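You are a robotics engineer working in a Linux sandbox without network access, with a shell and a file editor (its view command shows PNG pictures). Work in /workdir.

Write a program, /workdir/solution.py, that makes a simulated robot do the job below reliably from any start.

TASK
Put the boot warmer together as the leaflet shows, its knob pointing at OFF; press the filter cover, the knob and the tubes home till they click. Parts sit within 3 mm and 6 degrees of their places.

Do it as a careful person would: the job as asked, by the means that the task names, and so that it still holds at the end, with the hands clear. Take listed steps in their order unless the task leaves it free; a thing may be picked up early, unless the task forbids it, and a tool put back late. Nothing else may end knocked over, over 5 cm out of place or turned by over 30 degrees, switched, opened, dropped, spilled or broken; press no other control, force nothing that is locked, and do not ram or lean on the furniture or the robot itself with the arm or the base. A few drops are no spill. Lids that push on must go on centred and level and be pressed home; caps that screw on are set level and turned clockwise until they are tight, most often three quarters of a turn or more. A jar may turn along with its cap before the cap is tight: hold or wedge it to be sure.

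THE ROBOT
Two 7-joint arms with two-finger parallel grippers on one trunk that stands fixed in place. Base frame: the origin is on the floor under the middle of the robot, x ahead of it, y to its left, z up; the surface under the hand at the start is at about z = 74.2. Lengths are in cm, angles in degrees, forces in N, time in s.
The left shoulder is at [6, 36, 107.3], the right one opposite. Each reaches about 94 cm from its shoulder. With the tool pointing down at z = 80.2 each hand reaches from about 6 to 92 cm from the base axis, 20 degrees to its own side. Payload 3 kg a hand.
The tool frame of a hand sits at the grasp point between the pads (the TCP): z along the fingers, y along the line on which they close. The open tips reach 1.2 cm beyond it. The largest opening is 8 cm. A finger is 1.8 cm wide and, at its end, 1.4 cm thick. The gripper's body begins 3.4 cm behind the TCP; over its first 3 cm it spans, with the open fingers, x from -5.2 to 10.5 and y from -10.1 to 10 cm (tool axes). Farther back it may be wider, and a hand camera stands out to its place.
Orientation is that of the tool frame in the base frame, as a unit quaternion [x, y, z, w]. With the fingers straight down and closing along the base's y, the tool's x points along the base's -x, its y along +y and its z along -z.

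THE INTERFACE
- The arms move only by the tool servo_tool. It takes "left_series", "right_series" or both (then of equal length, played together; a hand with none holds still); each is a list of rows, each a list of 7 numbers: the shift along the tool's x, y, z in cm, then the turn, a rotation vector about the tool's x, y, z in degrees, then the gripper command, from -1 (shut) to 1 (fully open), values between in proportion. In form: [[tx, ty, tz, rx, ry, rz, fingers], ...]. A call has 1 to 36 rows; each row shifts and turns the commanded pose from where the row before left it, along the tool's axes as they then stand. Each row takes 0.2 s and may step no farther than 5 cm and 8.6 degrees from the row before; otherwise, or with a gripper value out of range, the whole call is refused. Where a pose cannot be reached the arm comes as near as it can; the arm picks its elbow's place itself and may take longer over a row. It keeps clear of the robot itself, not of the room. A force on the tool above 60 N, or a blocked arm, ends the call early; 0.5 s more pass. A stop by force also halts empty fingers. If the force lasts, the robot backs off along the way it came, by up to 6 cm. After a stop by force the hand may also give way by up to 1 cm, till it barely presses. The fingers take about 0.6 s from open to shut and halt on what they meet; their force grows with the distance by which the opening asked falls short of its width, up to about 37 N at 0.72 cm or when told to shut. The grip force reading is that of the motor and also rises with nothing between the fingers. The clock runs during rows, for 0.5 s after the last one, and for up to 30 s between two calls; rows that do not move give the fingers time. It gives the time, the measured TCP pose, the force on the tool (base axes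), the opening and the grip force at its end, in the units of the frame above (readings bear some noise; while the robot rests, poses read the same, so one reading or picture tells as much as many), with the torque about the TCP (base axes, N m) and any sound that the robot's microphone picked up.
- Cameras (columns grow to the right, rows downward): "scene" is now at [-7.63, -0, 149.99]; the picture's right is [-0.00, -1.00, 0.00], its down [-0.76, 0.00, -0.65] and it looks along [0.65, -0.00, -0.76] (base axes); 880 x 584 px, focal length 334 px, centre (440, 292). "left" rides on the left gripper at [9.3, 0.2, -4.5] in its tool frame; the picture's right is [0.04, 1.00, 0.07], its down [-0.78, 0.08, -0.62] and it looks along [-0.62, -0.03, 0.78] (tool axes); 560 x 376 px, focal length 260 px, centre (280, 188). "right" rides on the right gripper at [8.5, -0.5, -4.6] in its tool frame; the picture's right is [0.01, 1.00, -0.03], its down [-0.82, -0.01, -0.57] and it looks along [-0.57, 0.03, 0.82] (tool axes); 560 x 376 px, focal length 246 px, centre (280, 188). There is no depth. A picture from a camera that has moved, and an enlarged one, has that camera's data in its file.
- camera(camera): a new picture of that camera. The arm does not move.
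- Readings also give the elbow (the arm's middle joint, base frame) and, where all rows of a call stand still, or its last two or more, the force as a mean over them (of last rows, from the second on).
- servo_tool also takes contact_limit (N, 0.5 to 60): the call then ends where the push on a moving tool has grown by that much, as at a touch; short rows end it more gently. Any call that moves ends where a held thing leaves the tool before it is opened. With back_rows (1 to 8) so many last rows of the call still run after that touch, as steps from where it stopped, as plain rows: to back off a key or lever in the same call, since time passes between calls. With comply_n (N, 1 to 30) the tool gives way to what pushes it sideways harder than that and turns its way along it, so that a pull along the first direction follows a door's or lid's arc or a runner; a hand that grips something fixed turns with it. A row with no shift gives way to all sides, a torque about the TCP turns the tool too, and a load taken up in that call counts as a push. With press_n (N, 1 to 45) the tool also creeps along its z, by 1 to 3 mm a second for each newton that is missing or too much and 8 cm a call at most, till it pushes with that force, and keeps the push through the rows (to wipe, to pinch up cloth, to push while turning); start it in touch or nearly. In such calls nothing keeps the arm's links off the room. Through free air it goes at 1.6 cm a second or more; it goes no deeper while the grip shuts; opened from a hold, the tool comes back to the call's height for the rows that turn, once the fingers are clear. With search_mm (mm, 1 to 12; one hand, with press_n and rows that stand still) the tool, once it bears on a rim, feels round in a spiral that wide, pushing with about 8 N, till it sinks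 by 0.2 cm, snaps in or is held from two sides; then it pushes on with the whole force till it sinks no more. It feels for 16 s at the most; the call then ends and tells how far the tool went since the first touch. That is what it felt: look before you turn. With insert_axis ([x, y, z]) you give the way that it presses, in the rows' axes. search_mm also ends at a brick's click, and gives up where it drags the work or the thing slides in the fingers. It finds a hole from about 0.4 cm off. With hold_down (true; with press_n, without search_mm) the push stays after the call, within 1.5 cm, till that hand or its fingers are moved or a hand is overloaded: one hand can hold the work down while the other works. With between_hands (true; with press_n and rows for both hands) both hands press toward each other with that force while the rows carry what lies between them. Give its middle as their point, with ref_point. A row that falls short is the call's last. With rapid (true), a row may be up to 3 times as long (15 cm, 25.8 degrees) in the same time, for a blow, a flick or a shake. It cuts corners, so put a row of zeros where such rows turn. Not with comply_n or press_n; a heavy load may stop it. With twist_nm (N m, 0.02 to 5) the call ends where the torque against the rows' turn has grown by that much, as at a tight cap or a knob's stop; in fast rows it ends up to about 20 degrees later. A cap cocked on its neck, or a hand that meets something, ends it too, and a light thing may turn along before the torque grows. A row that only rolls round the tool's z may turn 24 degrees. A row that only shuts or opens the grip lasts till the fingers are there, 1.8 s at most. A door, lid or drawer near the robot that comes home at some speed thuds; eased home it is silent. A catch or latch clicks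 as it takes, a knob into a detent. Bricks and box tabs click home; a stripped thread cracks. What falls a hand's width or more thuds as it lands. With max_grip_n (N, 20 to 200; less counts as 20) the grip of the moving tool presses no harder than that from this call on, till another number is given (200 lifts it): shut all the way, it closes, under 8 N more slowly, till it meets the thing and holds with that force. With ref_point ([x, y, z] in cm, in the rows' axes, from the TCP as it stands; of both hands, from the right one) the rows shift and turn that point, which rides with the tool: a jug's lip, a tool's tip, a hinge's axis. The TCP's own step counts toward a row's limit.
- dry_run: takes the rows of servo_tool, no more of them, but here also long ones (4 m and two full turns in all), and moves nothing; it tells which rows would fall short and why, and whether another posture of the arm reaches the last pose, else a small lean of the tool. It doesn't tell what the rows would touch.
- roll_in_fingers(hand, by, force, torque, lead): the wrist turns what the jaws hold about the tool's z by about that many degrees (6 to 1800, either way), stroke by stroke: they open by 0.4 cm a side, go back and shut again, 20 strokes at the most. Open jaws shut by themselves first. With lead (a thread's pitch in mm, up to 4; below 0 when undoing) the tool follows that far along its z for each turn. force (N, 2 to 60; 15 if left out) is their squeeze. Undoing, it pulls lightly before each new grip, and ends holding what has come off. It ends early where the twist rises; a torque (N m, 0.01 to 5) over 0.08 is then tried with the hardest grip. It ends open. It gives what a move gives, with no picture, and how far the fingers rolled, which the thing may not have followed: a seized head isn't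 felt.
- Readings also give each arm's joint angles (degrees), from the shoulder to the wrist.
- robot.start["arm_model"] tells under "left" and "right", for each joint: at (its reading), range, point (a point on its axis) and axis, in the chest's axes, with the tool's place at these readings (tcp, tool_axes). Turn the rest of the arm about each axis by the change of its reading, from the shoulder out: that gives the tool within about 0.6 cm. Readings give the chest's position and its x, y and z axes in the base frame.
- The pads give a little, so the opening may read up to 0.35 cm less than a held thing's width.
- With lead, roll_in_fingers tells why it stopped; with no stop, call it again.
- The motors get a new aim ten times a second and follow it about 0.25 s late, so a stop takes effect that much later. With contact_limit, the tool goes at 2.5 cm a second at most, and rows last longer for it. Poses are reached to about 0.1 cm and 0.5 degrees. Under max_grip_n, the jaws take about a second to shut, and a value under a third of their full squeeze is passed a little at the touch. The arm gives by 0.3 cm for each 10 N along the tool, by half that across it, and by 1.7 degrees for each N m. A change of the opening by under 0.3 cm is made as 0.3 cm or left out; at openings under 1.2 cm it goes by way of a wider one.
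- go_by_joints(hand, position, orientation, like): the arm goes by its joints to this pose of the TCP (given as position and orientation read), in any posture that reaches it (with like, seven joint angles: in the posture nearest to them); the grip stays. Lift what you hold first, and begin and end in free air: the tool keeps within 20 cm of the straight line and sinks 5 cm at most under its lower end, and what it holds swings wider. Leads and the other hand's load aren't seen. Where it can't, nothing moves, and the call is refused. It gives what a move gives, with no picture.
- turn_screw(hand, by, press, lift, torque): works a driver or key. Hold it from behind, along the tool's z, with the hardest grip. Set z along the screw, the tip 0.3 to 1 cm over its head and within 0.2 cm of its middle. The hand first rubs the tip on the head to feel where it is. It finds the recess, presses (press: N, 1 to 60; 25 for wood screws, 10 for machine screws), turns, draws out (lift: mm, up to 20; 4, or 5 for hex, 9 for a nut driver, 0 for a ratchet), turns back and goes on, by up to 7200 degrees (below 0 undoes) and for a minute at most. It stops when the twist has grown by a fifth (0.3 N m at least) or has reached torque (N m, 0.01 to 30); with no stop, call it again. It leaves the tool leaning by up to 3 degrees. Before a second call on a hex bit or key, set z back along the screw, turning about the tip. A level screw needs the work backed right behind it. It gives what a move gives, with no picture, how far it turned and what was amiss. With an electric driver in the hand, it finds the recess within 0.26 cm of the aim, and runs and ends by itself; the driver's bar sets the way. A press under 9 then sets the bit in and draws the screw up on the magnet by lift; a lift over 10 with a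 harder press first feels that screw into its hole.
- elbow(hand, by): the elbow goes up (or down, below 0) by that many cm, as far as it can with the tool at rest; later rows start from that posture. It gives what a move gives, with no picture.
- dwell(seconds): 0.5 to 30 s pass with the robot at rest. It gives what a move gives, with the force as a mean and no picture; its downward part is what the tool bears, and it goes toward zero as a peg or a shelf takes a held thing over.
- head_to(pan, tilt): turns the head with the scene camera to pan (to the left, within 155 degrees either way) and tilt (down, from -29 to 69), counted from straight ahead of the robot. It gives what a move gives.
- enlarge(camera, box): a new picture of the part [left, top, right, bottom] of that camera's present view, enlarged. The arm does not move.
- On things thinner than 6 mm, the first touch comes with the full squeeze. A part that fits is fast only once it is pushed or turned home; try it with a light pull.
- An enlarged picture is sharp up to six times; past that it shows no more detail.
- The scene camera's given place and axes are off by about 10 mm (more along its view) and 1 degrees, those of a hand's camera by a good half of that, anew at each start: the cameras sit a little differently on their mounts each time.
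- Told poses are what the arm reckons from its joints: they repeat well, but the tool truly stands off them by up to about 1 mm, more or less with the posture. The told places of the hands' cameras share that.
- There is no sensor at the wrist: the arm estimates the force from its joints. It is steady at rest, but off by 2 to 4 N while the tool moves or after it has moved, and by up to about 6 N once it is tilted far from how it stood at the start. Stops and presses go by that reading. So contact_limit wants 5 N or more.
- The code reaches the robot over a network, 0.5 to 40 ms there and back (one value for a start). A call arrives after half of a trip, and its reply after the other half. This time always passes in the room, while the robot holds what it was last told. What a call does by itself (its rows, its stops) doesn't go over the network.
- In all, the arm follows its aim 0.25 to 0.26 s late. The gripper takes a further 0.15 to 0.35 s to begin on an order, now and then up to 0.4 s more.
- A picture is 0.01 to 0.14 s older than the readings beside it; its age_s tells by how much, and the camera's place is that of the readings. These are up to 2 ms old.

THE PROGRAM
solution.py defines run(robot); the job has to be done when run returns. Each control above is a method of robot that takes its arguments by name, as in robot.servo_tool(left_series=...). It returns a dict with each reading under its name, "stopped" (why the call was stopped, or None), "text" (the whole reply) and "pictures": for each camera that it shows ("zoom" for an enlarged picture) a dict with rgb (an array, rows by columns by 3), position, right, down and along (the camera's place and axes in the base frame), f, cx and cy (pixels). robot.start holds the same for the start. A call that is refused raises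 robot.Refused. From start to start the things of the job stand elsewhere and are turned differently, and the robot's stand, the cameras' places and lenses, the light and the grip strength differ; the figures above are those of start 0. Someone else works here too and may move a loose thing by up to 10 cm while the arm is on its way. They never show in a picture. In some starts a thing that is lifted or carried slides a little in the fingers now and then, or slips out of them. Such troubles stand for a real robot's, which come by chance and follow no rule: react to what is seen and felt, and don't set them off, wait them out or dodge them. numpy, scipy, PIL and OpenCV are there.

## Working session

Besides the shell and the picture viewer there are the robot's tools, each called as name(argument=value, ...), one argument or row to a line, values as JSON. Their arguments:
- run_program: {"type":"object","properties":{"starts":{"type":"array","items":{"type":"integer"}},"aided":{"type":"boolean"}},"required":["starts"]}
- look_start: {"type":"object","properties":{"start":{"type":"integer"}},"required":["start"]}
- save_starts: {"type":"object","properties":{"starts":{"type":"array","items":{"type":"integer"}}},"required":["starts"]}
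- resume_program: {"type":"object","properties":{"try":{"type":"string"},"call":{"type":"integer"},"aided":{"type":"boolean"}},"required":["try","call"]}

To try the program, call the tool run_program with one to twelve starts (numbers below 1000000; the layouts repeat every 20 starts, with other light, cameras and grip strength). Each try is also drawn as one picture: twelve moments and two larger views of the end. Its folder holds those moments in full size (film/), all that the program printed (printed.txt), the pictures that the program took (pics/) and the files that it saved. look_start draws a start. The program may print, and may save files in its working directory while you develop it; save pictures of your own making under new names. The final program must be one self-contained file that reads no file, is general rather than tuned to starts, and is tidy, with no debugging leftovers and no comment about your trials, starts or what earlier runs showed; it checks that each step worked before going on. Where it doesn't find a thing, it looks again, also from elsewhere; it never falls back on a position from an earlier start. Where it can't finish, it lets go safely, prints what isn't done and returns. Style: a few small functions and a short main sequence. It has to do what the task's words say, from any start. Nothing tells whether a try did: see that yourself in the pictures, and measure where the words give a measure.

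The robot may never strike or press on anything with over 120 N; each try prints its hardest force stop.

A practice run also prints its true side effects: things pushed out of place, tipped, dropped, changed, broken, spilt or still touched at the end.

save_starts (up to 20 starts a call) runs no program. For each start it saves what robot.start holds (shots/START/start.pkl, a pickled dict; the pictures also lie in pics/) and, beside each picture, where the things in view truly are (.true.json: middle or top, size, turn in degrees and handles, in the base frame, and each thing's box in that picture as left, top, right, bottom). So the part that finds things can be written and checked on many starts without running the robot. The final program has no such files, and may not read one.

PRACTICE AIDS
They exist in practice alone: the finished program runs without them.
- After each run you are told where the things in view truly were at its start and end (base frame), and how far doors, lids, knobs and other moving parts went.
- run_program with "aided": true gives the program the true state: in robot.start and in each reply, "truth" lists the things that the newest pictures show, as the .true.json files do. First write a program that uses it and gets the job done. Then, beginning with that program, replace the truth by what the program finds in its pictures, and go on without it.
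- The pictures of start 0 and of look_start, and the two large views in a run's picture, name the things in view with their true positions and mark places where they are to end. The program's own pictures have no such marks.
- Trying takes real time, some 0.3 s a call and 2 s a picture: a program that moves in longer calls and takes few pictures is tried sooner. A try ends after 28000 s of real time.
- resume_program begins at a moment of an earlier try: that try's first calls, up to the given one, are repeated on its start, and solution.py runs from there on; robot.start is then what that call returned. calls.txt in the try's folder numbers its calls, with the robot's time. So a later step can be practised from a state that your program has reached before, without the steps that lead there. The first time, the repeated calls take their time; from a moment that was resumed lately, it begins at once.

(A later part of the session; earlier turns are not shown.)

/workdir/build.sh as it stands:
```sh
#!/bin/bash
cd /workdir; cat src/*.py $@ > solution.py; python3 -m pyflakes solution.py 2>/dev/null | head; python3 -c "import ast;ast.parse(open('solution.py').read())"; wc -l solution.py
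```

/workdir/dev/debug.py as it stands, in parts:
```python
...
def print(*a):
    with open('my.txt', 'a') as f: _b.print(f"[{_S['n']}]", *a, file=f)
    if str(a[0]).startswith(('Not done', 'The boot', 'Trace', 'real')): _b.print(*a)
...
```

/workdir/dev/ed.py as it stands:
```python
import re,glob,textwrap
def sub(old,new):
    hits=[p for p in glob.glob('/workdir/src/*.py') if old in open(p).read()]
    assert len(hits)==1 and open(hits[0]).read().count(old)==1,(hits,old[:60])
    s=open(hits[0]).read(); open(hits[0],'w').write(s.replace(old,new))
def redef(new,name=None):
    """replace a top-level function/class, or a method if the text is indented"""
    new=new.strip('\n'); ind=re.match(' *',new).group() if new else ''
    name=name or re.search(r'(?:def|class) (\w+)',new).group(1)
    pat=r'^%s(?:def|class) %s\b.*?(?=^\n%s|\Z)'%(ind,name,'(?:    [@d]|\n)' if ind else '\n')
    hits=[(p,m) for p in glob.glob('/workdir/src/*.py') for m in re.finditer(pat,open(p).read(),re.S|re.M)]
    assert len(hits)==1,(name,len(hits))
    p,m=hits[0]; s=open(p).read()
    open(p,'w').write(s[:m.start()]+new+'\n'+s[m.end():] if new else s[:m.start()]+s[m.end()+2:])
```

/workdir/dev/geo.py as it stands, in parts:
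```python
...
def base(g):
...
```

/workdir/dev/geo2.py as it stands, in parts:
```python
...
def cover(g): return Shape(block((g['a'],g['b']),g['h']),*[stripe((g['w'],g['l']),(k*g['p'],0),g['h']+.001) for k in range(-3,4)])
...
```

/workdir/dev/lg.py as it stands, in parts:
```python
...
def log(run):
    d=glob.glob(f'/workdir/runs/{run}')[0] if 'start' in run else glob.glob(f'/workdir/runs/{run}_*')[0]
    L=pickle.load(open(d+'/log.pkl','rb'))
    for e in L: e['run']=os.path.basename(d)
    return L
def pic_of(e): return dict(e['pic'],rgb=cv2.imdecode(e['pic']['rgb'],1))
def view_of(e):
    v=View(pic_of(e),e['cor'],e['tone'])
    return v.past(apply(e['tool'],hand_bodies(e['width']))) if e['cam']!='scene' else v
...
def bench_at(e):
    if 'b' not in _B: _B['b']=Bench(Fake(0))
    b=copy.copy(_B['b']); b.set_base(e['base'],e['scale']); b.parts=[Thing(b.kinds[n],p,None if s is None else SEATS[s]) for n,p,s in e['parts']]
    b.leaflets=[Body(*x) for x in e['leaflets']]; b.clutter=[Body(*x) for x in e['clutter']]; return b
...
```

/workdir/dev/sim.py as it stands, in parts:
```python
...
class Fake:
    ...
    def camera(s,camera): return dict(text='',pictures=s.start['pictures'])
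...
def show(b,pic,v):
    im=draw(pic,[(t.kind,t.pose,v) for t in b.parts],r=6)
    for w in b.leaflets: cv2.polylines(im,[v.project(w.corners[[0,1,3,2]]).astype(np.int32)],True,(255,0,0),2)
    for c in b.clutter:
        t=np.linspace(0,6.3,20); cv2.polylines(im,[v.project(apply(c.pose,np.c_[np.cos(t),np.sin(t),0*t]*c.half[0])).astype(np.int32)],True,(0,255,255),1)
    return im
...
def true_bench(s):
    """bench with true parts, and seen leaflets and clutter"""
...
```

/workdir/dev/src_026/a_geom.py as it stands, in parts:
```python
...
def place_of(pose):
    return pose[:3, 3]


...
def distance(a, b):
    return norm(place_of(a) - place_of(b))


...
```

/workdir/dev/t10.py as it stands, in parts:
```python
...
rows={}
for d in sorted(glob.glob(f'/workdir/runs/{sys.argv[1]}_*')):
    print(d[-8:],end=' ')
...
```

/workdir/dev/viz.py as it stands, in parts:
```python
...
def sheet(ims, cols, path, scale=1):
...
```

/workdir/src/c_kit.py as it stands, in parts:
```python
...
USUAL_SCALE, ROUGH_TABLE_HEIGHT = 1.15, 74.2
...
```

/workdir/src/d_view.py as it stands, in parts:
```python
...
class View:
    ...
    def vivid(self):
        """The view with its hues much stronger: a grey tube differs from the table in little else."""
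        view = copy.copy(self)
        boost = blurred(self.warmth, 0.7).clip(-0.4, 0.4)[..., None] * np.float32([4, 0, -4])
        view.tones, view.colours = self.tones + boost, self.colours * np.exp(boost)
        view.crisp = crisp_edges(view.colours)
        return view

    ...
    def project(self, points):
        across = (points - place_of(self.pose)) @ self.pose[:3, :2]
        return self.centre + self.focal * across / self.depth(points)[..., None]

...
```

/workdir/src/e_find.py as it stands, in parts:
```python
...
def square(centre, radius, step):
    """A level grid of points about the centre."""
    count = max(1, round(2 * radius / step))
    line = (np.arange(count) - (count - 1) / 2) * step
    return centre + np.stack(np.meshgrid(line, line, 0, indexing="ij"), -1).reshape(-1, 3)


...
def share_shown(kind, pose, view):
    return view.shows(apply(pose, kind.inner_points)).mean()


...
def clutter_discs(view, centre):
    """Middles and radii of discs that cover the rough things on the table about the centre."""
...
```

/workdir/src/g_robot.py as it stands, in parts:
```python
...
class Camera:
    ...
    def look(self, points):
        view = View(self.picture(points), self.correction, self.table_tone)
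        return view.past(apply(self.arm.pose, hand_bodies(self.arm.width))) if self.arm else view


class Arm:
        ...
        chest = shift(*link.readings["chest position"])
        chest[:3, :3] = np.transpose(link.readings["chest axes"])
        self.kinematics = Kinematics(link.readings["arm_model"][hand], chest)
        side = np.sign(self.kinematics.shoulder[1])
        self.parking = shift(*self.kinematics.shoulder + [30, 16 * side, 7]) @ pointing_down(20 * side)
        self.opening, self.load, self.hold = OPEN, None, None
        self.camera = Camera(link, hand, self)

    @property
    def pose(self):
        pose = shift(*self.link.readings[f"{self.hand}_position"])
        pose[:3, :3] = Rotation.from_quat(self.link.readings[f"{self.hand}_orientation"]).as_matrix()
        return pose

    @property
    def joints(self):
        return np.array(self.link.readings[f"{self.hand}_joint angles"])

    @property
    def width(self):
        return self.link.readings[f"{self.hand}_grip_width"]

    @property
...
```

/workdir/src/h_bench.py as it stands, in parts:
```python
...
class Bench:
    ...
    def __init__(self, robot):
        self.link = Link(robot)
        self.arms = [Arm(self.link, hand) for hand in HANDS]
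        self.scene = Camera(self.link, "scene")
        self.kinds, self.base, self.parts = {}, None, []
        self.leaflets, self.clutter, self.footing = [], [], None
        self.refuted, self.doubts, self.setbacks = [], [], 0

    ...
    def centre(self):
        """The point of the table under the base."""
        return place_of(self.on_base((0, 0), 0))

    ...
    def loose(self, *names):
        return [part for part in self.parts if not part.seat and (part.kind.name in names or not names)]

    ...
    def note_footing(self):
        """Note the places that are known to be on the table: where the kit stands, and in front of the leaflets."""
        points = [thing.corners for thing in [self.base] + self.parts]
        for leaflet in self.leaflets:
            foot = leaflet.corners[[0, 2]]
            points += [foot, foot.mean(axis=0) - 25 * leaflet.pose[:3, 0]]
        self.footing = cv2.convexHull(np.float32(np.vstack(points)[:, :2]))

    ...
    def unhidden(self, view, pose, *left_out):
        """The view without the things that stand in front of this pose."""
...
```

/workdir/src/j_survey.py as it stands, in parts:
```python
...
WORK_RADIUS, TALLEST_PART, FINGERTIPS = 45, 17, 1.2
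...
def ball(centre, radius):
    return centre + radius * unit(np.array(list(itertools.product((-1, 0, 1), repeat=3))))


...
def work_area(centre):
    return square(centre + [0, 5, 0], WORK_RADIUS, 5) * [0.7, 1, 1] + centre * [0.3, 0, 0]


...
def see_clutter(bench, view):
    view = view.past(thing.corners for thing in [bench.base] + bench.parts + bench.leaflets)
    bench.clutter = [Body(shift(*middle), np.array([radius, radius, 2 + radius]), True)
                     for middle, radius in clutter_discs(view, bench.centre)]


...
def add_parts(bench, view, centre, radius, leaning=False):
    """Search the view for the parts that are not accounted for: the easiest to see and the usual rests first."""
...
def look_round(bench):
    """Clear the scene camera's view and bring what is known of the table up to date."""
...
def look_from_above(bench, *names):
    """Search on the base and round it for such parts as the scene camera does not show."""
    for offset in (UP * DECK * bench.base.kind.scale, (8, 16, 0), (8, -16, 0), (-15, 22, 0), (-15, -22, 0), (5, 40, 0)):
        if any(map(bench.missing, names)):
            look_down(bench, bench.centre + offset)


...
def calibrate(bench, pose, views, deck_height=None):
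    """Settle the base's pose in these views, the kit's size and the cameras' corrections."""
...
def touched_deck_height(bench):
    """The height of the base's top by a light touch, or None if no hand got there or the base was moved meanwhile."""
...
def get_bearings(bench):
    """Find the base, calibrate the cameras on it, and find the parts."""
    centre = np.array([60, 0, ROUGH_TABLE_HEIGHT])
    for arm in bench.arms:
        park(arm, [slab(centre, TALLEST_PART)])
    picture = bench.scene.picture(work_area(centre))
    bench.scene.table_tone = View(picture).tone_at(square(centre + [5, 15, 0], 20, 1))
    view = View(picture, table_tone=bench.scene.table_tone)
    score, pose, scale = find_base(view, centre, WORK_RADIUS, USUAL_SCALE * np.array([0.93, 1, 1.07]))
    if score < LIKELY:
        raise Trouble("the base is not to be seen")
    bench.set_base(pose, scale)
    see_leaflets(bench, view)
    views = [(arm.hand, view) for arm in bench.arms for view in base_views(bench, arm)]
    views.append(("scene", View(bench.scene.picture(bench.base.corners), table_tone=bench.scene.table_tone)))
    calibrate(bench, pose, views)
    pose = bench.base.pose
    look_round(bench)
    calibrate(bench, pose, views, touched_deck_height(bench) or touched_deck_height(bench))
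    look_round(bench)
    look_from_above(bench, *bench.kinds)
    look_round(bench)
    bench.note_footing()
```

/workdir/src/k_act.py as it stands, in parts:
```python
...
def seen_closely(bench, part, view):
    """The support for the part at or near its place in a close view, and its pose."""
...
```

View /tmp/v.png

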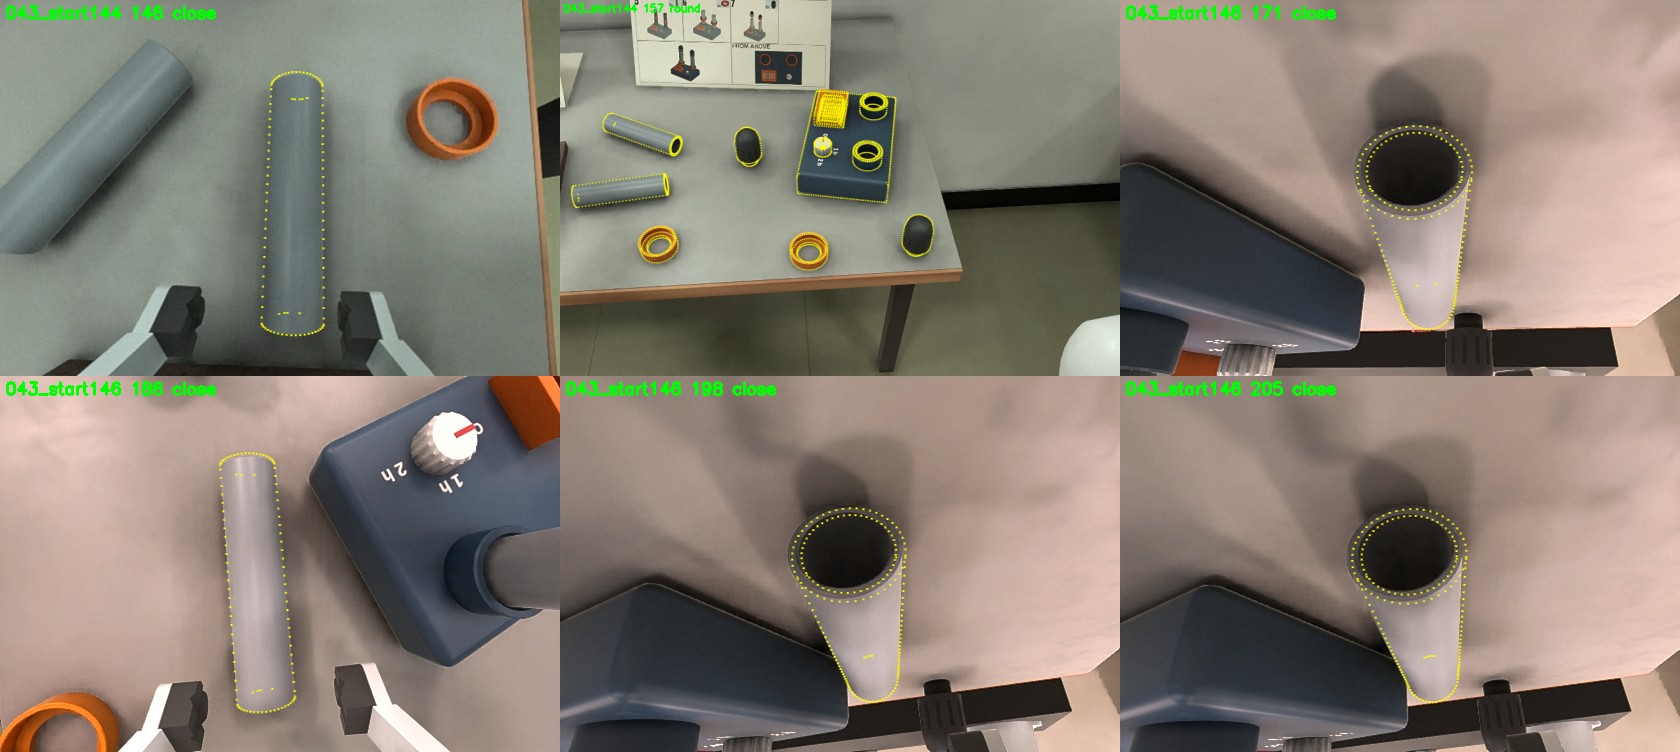

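```bash
cd /workdir/dev && cp -r ../src /tmp/src_043 && cat > /tmp/chk.py <<'EOF'
from lg import *
L=log('043_start146')
for e in L:
    if e['n'] in (171,198):
        b=bench_at(e); v=view_of(e); pose=e['before']; part=min(b.loose(),key=lambda p:distance(p.pose,pose))
        print(e['n'],'shown',share_shown(part.kind,pose,b.unhidden(v,pose,part)),'by leaflets',[share_shown(part.kind,pose,v.past([l.corners])) for l in b.leaflets], 'score', seen_closely(b,part,b.unhidden(v.vivid(),pose,part))[0])
EOF
cd /workdir && ./build.sh && cd dev && python3 - < /tmp/chk.py && python3 - <<'EOF'
from ed import *
redef('''
    def ahead(self, corners):
        """The corners of as much of a convex body as lies in front of the camera."""
        marked = np.c_[corners, (corners - place_of(self.pose)) @ self.pose[:3, 2] - 1]
        front, back = marked[marked[:, 3] > 0][:, None], marked[marked[:, 3] <= 0]
        spans = back[::len(back) // 8 + 1] - front
        return np.hstack([front, front - spans * front[..., 3:] / spans[..., 3:]]).reshape(-1, 4)[:, :3]

    def past(self, bodies):
        """The view without what these convex bodies, each given by its corners, cover."""
        view = copy.copy(self)
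        view.open = self.open.copy()
        for corners in filter(len, map(self.ahead, bodies)):
            hull = cv2.convexHull(np.clip(self.project(corners), -3e4, 3e4).astype(np.int32))
            cv2.polylines(cv2.fillConvexPoly(view.open, hull, 0), [hull], True, 0, 5)
        return view
''','past')
EOF
cd /workdir && ./build.sh && cd dev && python3 - < /tmp/chk.py; grep -n "work_area\|WORK_RADIUS\|note_footing" ../src/*.py *.py | grep -v "^e[0-9]"; cat t6.py; sed -n 1,80p sim.py
```

```text
1979 solution.py
171 shown 0.0 by leaflets [np.float64(0.0), np.float64(1.0)] score 0.0
198 shown 0.0 by leaflets [np.float64(0.0), np.float64(1.0)] score 0.0
1985 solution.py
171 shown 1.0 by leaflets [np.float64(1.0), np.float64(1.0)] score 0.848365830076433
198 shown 1.0 by leaflets [np.float64(1.0), np.float64(1.0)] score 0.8274507437107408
../src/h_bench.py:154:    def note_footing(self):
../src/j_survey.py:3:WORK_RADIUS, TALLEST_PART, FINGERTIPS = 45, 17, 1.2
../src/j_survey.py:16:def work_area(centre):
../src/j_survey.py:17:    return square(centre + [0, 5, 0], WORK_RADIUS, 5) * [0.7, 1, 1] + centre * [0.3, 0, 0]
../src/j_survey.py:125:    view = bench.scene.look(work_area(bench.centre))
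../src/j_survey.py:133:    add_parts(bench, view, bench.centre, WORK_RADIUS)
../src/j_survey.py:214:    picture = bench.scene.picture(work_area(centre))
../src/j_survey.py:217:    score, pose, scale = find_base(view, centre, WORK_RADIUS, USUAL_SCALE * np.array([0.93, 1, 1.07]))
../src/j_survey.py:231:    bench.note_footing()
../src/l_way.py:27:    spots = np.array([spot for spot in square(bench.centre, WORK_RADIUS, 2) if bench.has_footing(spot, 2.5)])
debug.py:69:    if rad < WORK_RADIUS:
sim.py:28:    b.clutter=[c for c in b.clutter if least_gaps([p.body for p in b.parts],place_of(c.pose)[None])[0]>1]; b.note_footing()
t5.py:4:    see_leaflets(b,v); t1=time.time(); add_parts(b,v,b.centre,WORK_RADIUS); t2=time.time(); see_leaflets(b,v); see_clutter(b,v)
from sim import *
import data
np.set_printoptions(precision=1,suppress=True,linewidth=200)
out=[]
def fpick(bench,plan):
    arm=plan.pick.arm; arm.load,arm.hold=plan.part,inverse(plan.pick.tool)@plan.part.pose; bench.parts.remove(plan.part); arm._w=plan.width
    out.append(f"{plan.part.kind.name[:2]}{arm.hand[0].upper()}{plan.cost:.0f}/{180-tilt_of(plan.pick.tool):.0f}")
def ffit(bench,arm,seat):
    p=arm.load; arm.load=None; p.seat=seat; p.checked=True; p.pose=bench.seat_pose(seat); bench.parts.append(p)
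def fset(bench,arm,target):
    st=placings(arm,[arm.hold],arm._w,target)[0]; p=arm.load; old=p.pose; p.pose=st.tool@arm.hold; arm.load=None; bench.parts.append(p); out[-1]+=f"(moved {place_of(old)[:2]}->{place_of(p.pose)[:2]} t{tilt_of(p.pose):.0f})"
def fpush(bench,plan):
    plan.part.pose=after_push(bench,plan)[1].pose; out.append(f"PUSH{plan.start.arm.hand[0]}{plan.way[:2]}c{plan.cost:.0f}")
data.look_from_above=lambda *a:None
data.pick,data.fit,data.set_down,data.push=fpick,ffit,fset,fpush
for s in map(int,sys.argv[1:]):
    b=true_bench(s); t0=time.time(); out.clear(); worst=0
    try:
        for k in range(25):
            if not b.open_seats(): break
            t1=time.time(); next_move(b,True); worst=max(worst,time.time()-t1)
    except Trouble as e: out.append('FAIL '+str(e))
    print(s,' '.join(out),f'[{time.time()-t0:.0f}s max {worst:.0f}]',flush=True)
from data import *
class Fake:
    class Refused(Exception): pass
    def __init__(s,n): s.start=pickle.load(open(f'/workdir/shots/{n}/start.pkl','rb'))
    def camera(s,camera): return dict(text='',pictures=s.start['pictures'])
def bench_of(s):
    L,P,scale,z,T=load(s); p,sc,cor,ts=pickle.load(open(f'/tmp/cal{s}.pkl','rb'))
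    b=Bench(Fake(s)); b.set_base(p,sc)
    pic=[e for e in L if e['name']=='wide'][0]['pic']
    return b,pic,View(pic,cor['scene'],ts),[(n,q@shift(*Kind(n,scale).middle)) for n,q in P if n!='base']
def show(b,pic,v):
    im=draw(pic,[(t.kind,t.pose,v) for t in b.parts],r=6)
    for w in b.leaflets: cv2.polylines(im,[v.project(w.corners[[0,1,3,2]]).astype(np.int32)],True,(255,0,0),2)
    for c in b.clutter:
        t=np.linspace(0,6.3,20); cv2.polylines(im,[v.project(apply(c.pose,np.c_[np.cos(t),np.sin(t),0*t]*c.half[0])).astype(np.int32)],True,(0,255,255),1)
    return im
FIX=pickle.load(open('/workdir/dev/tubefix.pkl','rb'))
def true_bench(s):
    """bench with true parts, and seen leaflets and clutter"""
    b,pic,v,tr=bench_of(s)
    L,P,scale,z,T=load(s)
    b.set_base([p for n,p in P if n=='base'][0]@shift(z=3.2*scale),scale)
    _,lf,cl=pickle.load(open(f'/tmp/w{s}.pkl','rb'))
    b.leaflets=[Body(*x) for x in lf]; b.clutter=[Body(*x) for x in cl]
    for n,q in tr:
        key=(s,round(q[0,3],1),round(q[1,3],1))
        b.parts.append(Thing(b.kinds[n],FIX[key] if n=='tube' and key in FIX else q))
    b.clutter=[c for c in b.clutter if least_gaps([p.body for p in b.parts],place_of(c.pose)[None])[0]>1]; b.note_footing()
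    return b
def top(b,extra=()):
    k=5; im=np.full((70*k,120*k,3),255,np.uint8)
    px=lambda p:(np.c_[(65-p[:,1]),(105-p[:,0])]*k).astype(np.int32)
    for x in range(40,105,10): cv2.line(im,(0,(105-x)*k),(120*k,(105-x)*k),(220,220,220)); cv2.putText(im,str(x),(0,(105-x)*k),0,.35,(0,0,0))
    for y in range(-50,65,10): cv2.line(im,((65-y)*k,0),((65-y)*k,70*k),(220,220,220)); cv2.putText(im,str(y),((65-y)*k,70*k-3),0,.35,(0,0,0))
    for c in b.clutter: cv2.circle(im,tuple(map(int,px(place_of(c.pose)[None])[0])),int(c.half[0]*k),(0,180,180))
    for w in b.leaflets: cv2.polylines(im,[px(w.corners[[0,1,3,2]])],True,(255,0,0))
    for t in [b.base]+b.parts:
        cv2.polylines(im,[cv2.convexHull(px(t.corners))],True,(0,0,0)); cv2.putText(im,t.kind.name[:2],tuple(map(int,px(place_of(t.pose)[None])[0]-[7,-3])),0,.4,(0,0,200))
    for s in SEATS[1:5]: cv2.polylines(im,[cv2.convexHull(px(apply(b.seat_pose(s),b.kinds[s.name].corners)))],True,(0,150,0))
    return im
def why(b,part):
    obs=b.obstacles(part); names=['table']+['clutter']*len(b.clutter)+['base','sock','sock']+['leaf']*len(b.leaflets)+[p.kind.name for p in b.parts if p is not part]
    rows=[]
    for width,tools in [*grasps(part,0).items(),*grasps(part,1).items()]:
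        for arm in b.arms:
            j,ok=arm.kinematics.solve(tools); m,r=arm_spheres(arm.kinematics,j,hand_spheres(width+SLACK))
            g=np.array([np.min([o.gaps(m+h*UP) for h in (0,2,4,6.5)],0)-r for o in obs])
            for k,t in enumerate(tools):
                o,sp=np.unravel_index(g[:,k].argmin(),g[:,k].shape)
                seats=[s for s in b.open_seats() if s.name==part.kind.name]
                pl=[placings(arm,[inverse(t)@part.pose],width,seat_target(b,s))[0] for s in seats] if ok[k] and g[:,k].min()>-1.5 else []
                rows.append((g[:,k].min(),ok[k],f"{arm.hand[0]} w{width} yaw{wrap(yaw_of(t)+180):.0f} p{np.degrees(np.arcsin(t[2,0])):.0f} gap{g[:,k].min():.1f} {names[o]} sph{sp} place{[p and round(p.cost) for p in pl]}",any(pl)))
    print(part.kind.name,place_of(part.pose),'reach',sum(r[1] for r in rows),'/',len(rows))
    for r in sorted([r for r in rows if r[3]],key=lambda r:-r[0])[:3]: print('   +',r[2])
    for r in sorted([r for r in rows if r[1] and not r[3]],key=lambda r:-r[0])[:2]: print('   -',r[2])
```

```bash
cd /workdir/dev && python3 - <<'EOF'
from ed import *
sub("""        self.leaflets, self.clutter, self.footing = [], [], None
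""","""        self.leaflets, self.clutter, self.layout, self.footing = [], [], None, None
""")
redef('''
    def note_layout(self):
        """Note where the kit stands. That, and the room in front of the leaflets, is known to be table."""
        self.layout = np.vstack([thing.corners for thing in [self.base] + self.parts])
        points = [self.layout]
        for leaflet in self.leaflets:
            foot = leaflet.corners[[0, 2]]
            points += [foot, foot.mean(axis=0) - 25 * leaflet.pose[:3, 0]]
        self.footing = cv2.convexHull(np.float32(np.vstack(points)[:, :2]))
''','note_footing')
sub('''    @property
    def fitted(self):''','''    @property
    def middle(self):
        """The point of the table in the middle of where the kit was laid out."""
        return np.r_[(self.layout.min(axis=0) + self.layout.max(axis=0))[:2] / 2, self.centre[2]]

    @property
    def fitted(self):''')
sub("square(centre + [0, 5, 0], WORK_RADIUS, 5)","square(centre, WORK_RADIUS, 5)")
sub("view = bench.scene.look(work_area(bench.centre))","view = bench.scene.look(work_area(bench.middle))")
sub("add_parts(bench, view, bench.centre, WORK_RADIUS)","add_parts(bench, view, bench.middle, WORK_RADIUS)")
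sub("clutter_discs(view, bench.centre)]","clutter_discs(view, bench.middle)]")
sub("centre = np.array([60, 0, ROUGH_TABLE_HEIGHT])","centre = np.array([60, 5, ROUGH_TABLE_HEIGHT])")
sub("square(centre + [5, 15, 0], 20, 1)","square(centre + [5, 10, 0], 20, 1)")
sub("""    pose = bench.base.pose
    look_round(bench)
    calibrate(bench, pose, views, touched_deck_height(bench) or touched_deck_height(bench))
    look_round(bench)
    look_from_above(bench, *bench.kinds)
    look_round(bench)
    bench.note_footing()
""","""    pose = bench.base.pose
    bench.note_layout()
    look_round(bench)
    bench.note_layout()
    calibrate(bench, pose, views, touched_deck_height(bench) or touched_deck_height(bench))
    look_round(bench)
    look_from_above(bench, *bench.kinds)
    bench.note_layout()
    look_round(bench)
""")
EOF
sed -i 's/note_footing/note_layout/' sim.py; cd /workdir; ./build.sh; cd dev; python3 - <<'EOF'
from sim import *
np.set_printoptions(precision=0,suppress=True,linewidth=200)
# what does the re-centred wide view cover?
for s in range(20):
    b=true_bench(s); cam=b.scene; size=cam.whole.size; out=[]
    for c in (b.centre+[0,5,0], b.middle):
        px=np.clip(cam.whole.project(work_area(c)),0,size); half=size*max(np.max(np.ptp(px,axis=0)/size),1/6)/2; mid=np.clip((px.min(0)+px.max(0))/2,half,size-half)
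        ins=lambda p:(np.abs(cam.whole.project(p)-mid)<half).all(axis=-1)
        ys=np.arange(-90,90.); yy=ys[ins(np.c_[ys*0+55,ys,ys*0+74])]; xs=np.arange(0,150.); xx=xs[ins(np.c_[xs,xs*0,xs*0+74])]
        lf=[round(ins(np.linspace(*l.corners[[0,2]],20)).mean(),1) for l in b.leaflets]
        out.append(f"zoom {size[0]/half[0]/2:.2f} y {yy[0]:.0f}..{yy[-1]:.0f} x {xx[0]:.0f}..{xx[-1]:.0f} leaf {np.array(lf)*10}")
    print(s,'kit',b.layout.min(0)[:2],b.layout.max(0)[:2],' | '.join(out), [l.corners[[0,2]].mean(0)[:2] for l in b.leaflets])
EOF
```

```text
1993 solution.py
0 kit [ 46. -24.] [77. 42.] zoom 2.63 y -31..67 x 25..121 leaf [ 6. 10.] | zoom 2.58 y -39..61 x 23..118 leaf [ 4. 10.] [array([81., 74.]), array([85.,  5.])]
1 kit [ 29. -45.] [69. 21.] zoom 2.23 y -67..35 x 18..103 leaf [ 3. 10.] | zoom 2.13 y -76..33 x 12..93 leaf [ 2. 10.] [array([73., 49.]), array([ 71., -16.])]
2 kit [ 38. -45.] [80. 13.] zoom 2.48 y -69..31 x 23..115 leaf [7.] | zoom 2.44 y -74..29 x 21..110 leaf [6.] [array([83., 11.])]
3 kit [ 46. -47.] [84. 19.] zoom 2.53 y -63..33 x 26..118 leaf [10.  4.] | zoom 2.52 y -67..30 x 26..116 leaf [10.  3.] [array([ 88., -15.]), array([89., 45.])]
4 kit [ 42. -29.] [82. 30.] zoom 2.41 y -64..32 x 27..123 leaf [10.  2.] | zoom 2.30 y -50..50 x 22..116 leaf [10.  8.] [array([87., -5.]), array([88., 52.])]
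5 kit [ 41. -33.] [77. 28.] zoom 2.42 y -42..61 x 19..113 leaf [ 6. 10.] | zoom 2.43 y -55..48 x 20..113 leaf [ 4. 10.] [array([72., 64.]), array([81., -1.])]
6 kit [ 46. -48.] [85. 14.] zoom 2.46 y -61..35 x 25..114 leaf [10.  4.] | zoom 2.54 y -70..26 x 27..116 leaf [10.  2.] [array([ 88., -20.]), array([90., 46.])]
7 kit [ 43. -27.] [80. 36.] zoom 2.71 y -41..55 x 27..126 leaf [10.  7.] | zoom 2.58 y -44..56 x 22..117 leaf [10.  8.] [array([87.,  2.]), array([88., 60.])]
8 kit [ 45. -21.] [83. 41.] zoom 2.32 y -29..67 x 27..122 leaf [10. 10.] | zoom 2.25 y -36..62 x 25..118 leaf [ 8. 10.] [array([85., 64.]), array([87.,  9.])]
9 kit [ 35. -36.] [73. 24.] zoom 2.43 y -59..43 x 18..105 leaf [10.  4.] | zoom 2.39 y -62..42 x 15..101 leaf [10.  4.] [array([78., -1.]), array([74., 54.])]
10 kit [ 35. -27.] [68. 35.] zoom 1.86 y -43..60 x 20..115 leaf [10.  8.] | zoom 1.75 y -50..59 x 14..106 leaf [10.  8.] [array([77., -4.]), array([83., 56.])]
11 kit [ 45. -35.] [81. 26.] zoom 2.22 y -38..59 x 25..122 leaf [ 8. 10.] | zoom 2.19 y -56..43 x 23..118 leaf [ 4. 10.] [array([81., 54.]), array([88., -1.])]
12 kit [ 44. -16.] [86. 42.] zoom 2.56 y -24..74 x 27..120 leaf [ 9. 10.] | zoom 2.50 y -32..66 x 26..118 leaf [ 7. 10.] [array([80., 69.]), array([90., 12.])]
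13 kit [ 42. -26.] [77. 35.] zoom 2.26 y -39..60 x 23..118 leaf [ 5. 10.] | zoom 2.20 y -45..57 x 21..113 leaf [ 4. 10.] [array([74., 68.]), array([82., -2.])]
14 kit [ 40. -28.] [80. 24.] zoom 1.97 y -42..57 x 23..118 leaf [ 5. 10.] | zoom 1.94 y -55..47 x 21..113 leaf [ 3. 10.] [array([81., 65.]), array([83., -0.])]
15 kit [ 24. -42.] [69. 16.] zoom 2.25 y -73..35 x 10..91 leaf [10.  4.] | zoom 2.23 y -79..31 x 10..89 leaf [10.  3.] [array([ 69., -21.]), array([71., 45.])]
16 kit [ 36. -45.] [72. 24.] zoom 2.07 y -70..29 x 22..110 leaf [10.  2.] | zoom 1.95 y -69..36 x 16..101 leaf [10.  4.] [array([77., -5.]), array([79., 46.])]
17 kit [ 31. -18.] [68. 36.] zoom 1.85 y -38..67 x 14..99 leaf [6. 8.] | zoom 1.82 y -40..66 x 12..96 leaf [6. 8.] [array([65., 70.]), array([73., 45.])]
18 kit [ 32. -29.] [75. 26.] zoom 2.41 y -44..58 x 19..109 leaf [ 8. 10.] | zoom 2.32 y -53..52 x 15..104 leaf [ 6. 10.] [array([75., 56.]), array([78., -4.])]
19 kit [ 39. -42.] [84. 22.] zoom 1.96 y -58..42 x 21..112 leaf [10.  4.] | zoom 1.99 y -66..36 x 22..112 leaf [10.  2.] [array([ 79., -14.]), array([82., 53.])]
```

```bash
cd /workdir/dev && python3 - <<'EOF'
from ed import *
redef('''
def work_area(centre):
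    return ball(centre, np.array([30, 53, 0]))
''')
EOF
cd /workdir; ./build.sh; cd dev; cat > lf.py <<'EOF'
from lg import *
ims=[]
for r in sorted(glob.glob(f'/workdir/runs/{sys.argv[1]}_*')):
    L=log(os.path.basename(r)); R=[e for e in L if e['tag']=='round' and not any(p[2] is not None for p in e['parts'])]; e=R[-1]
    im=cv2.resize(show(bench_at(e),pic_of(e),view_of(e)),(440,292),interpolation=cv2.INTER_AREA); cv2.putText(im,e['run'],(5,285),0,.55,(0,255,0),2); ims.append(im)
sheet(ims,4,'/tmp/v.png')
EOF
python3 lf.py 043
```

```text
1993 solution.py
```

View /tmp/v.png

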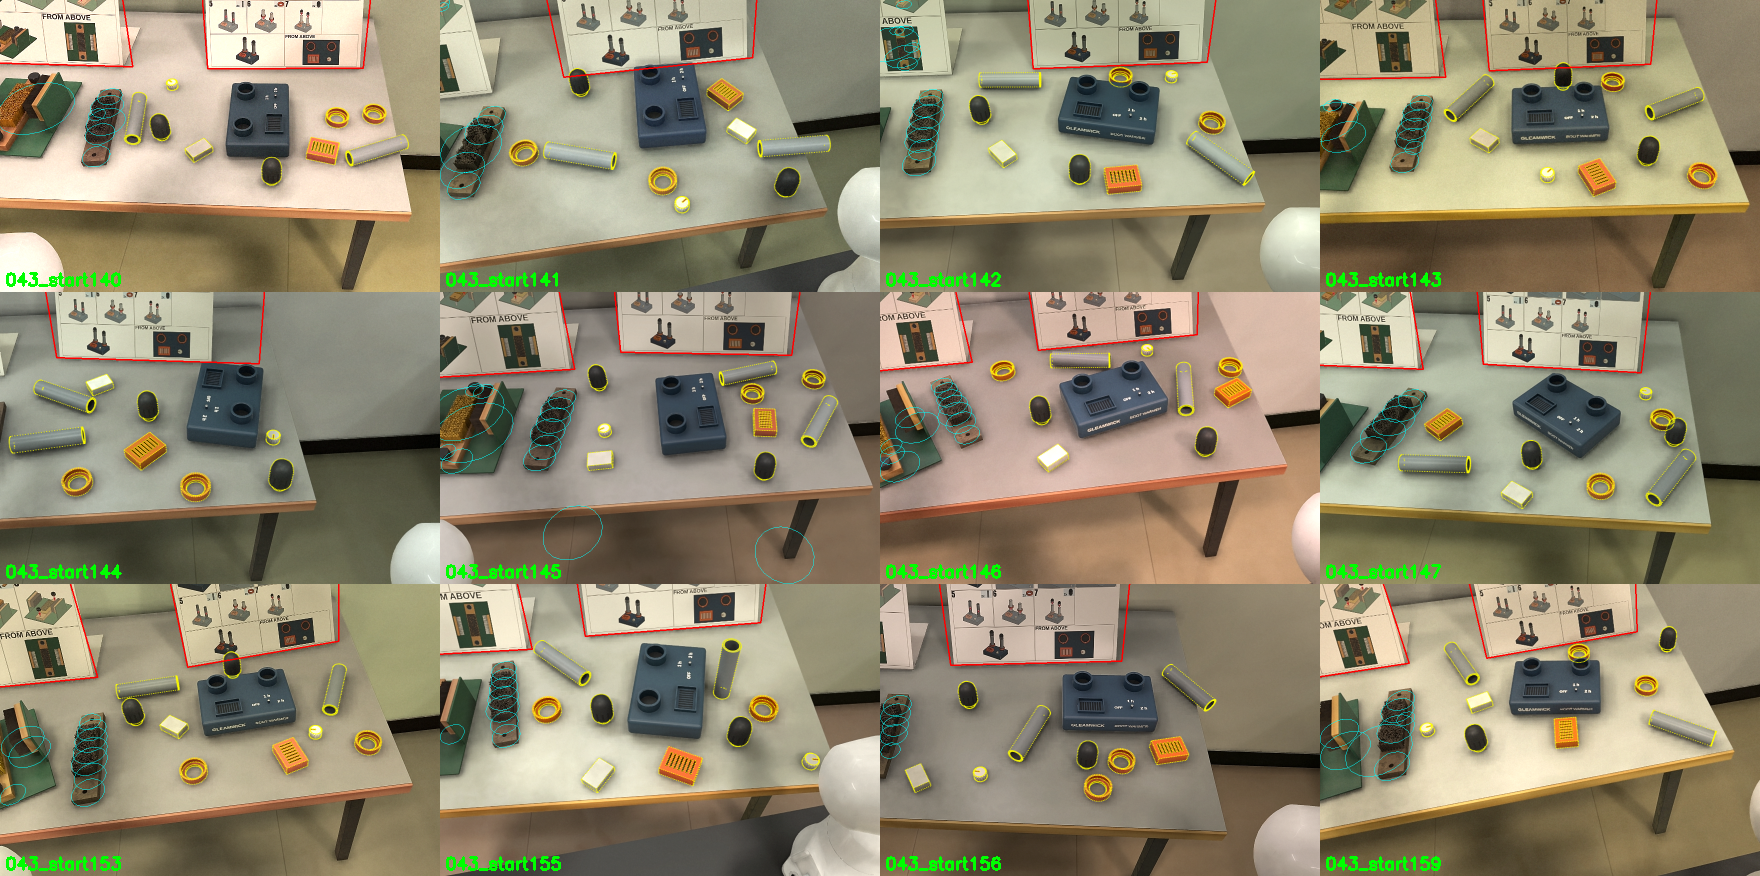

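```bash
cd /workdir/dev && python3 - <<'EOF'
from ed import *
redef('''
def work_area(centre):
    """The table about the centre, with more of it to the left, where it runs on and other things stand."""
    return ball(centre + [0, 7, 0], np.array([30, 53, 0]))
''')
sub("centre = np.array([60, 5, ROUGH_TABLE_HEIGHT])","centre = np.array([60, 0, ROUGH_TABLE_HEIGHT])")
sub("square(centre + [5, 10, 0], 20, 1)","square(centre + [5, 15, 0], 20, 1)")
EOF
cd /workdir; ./build.sh dev/debug.py
```

```text
2109 solution.py
```

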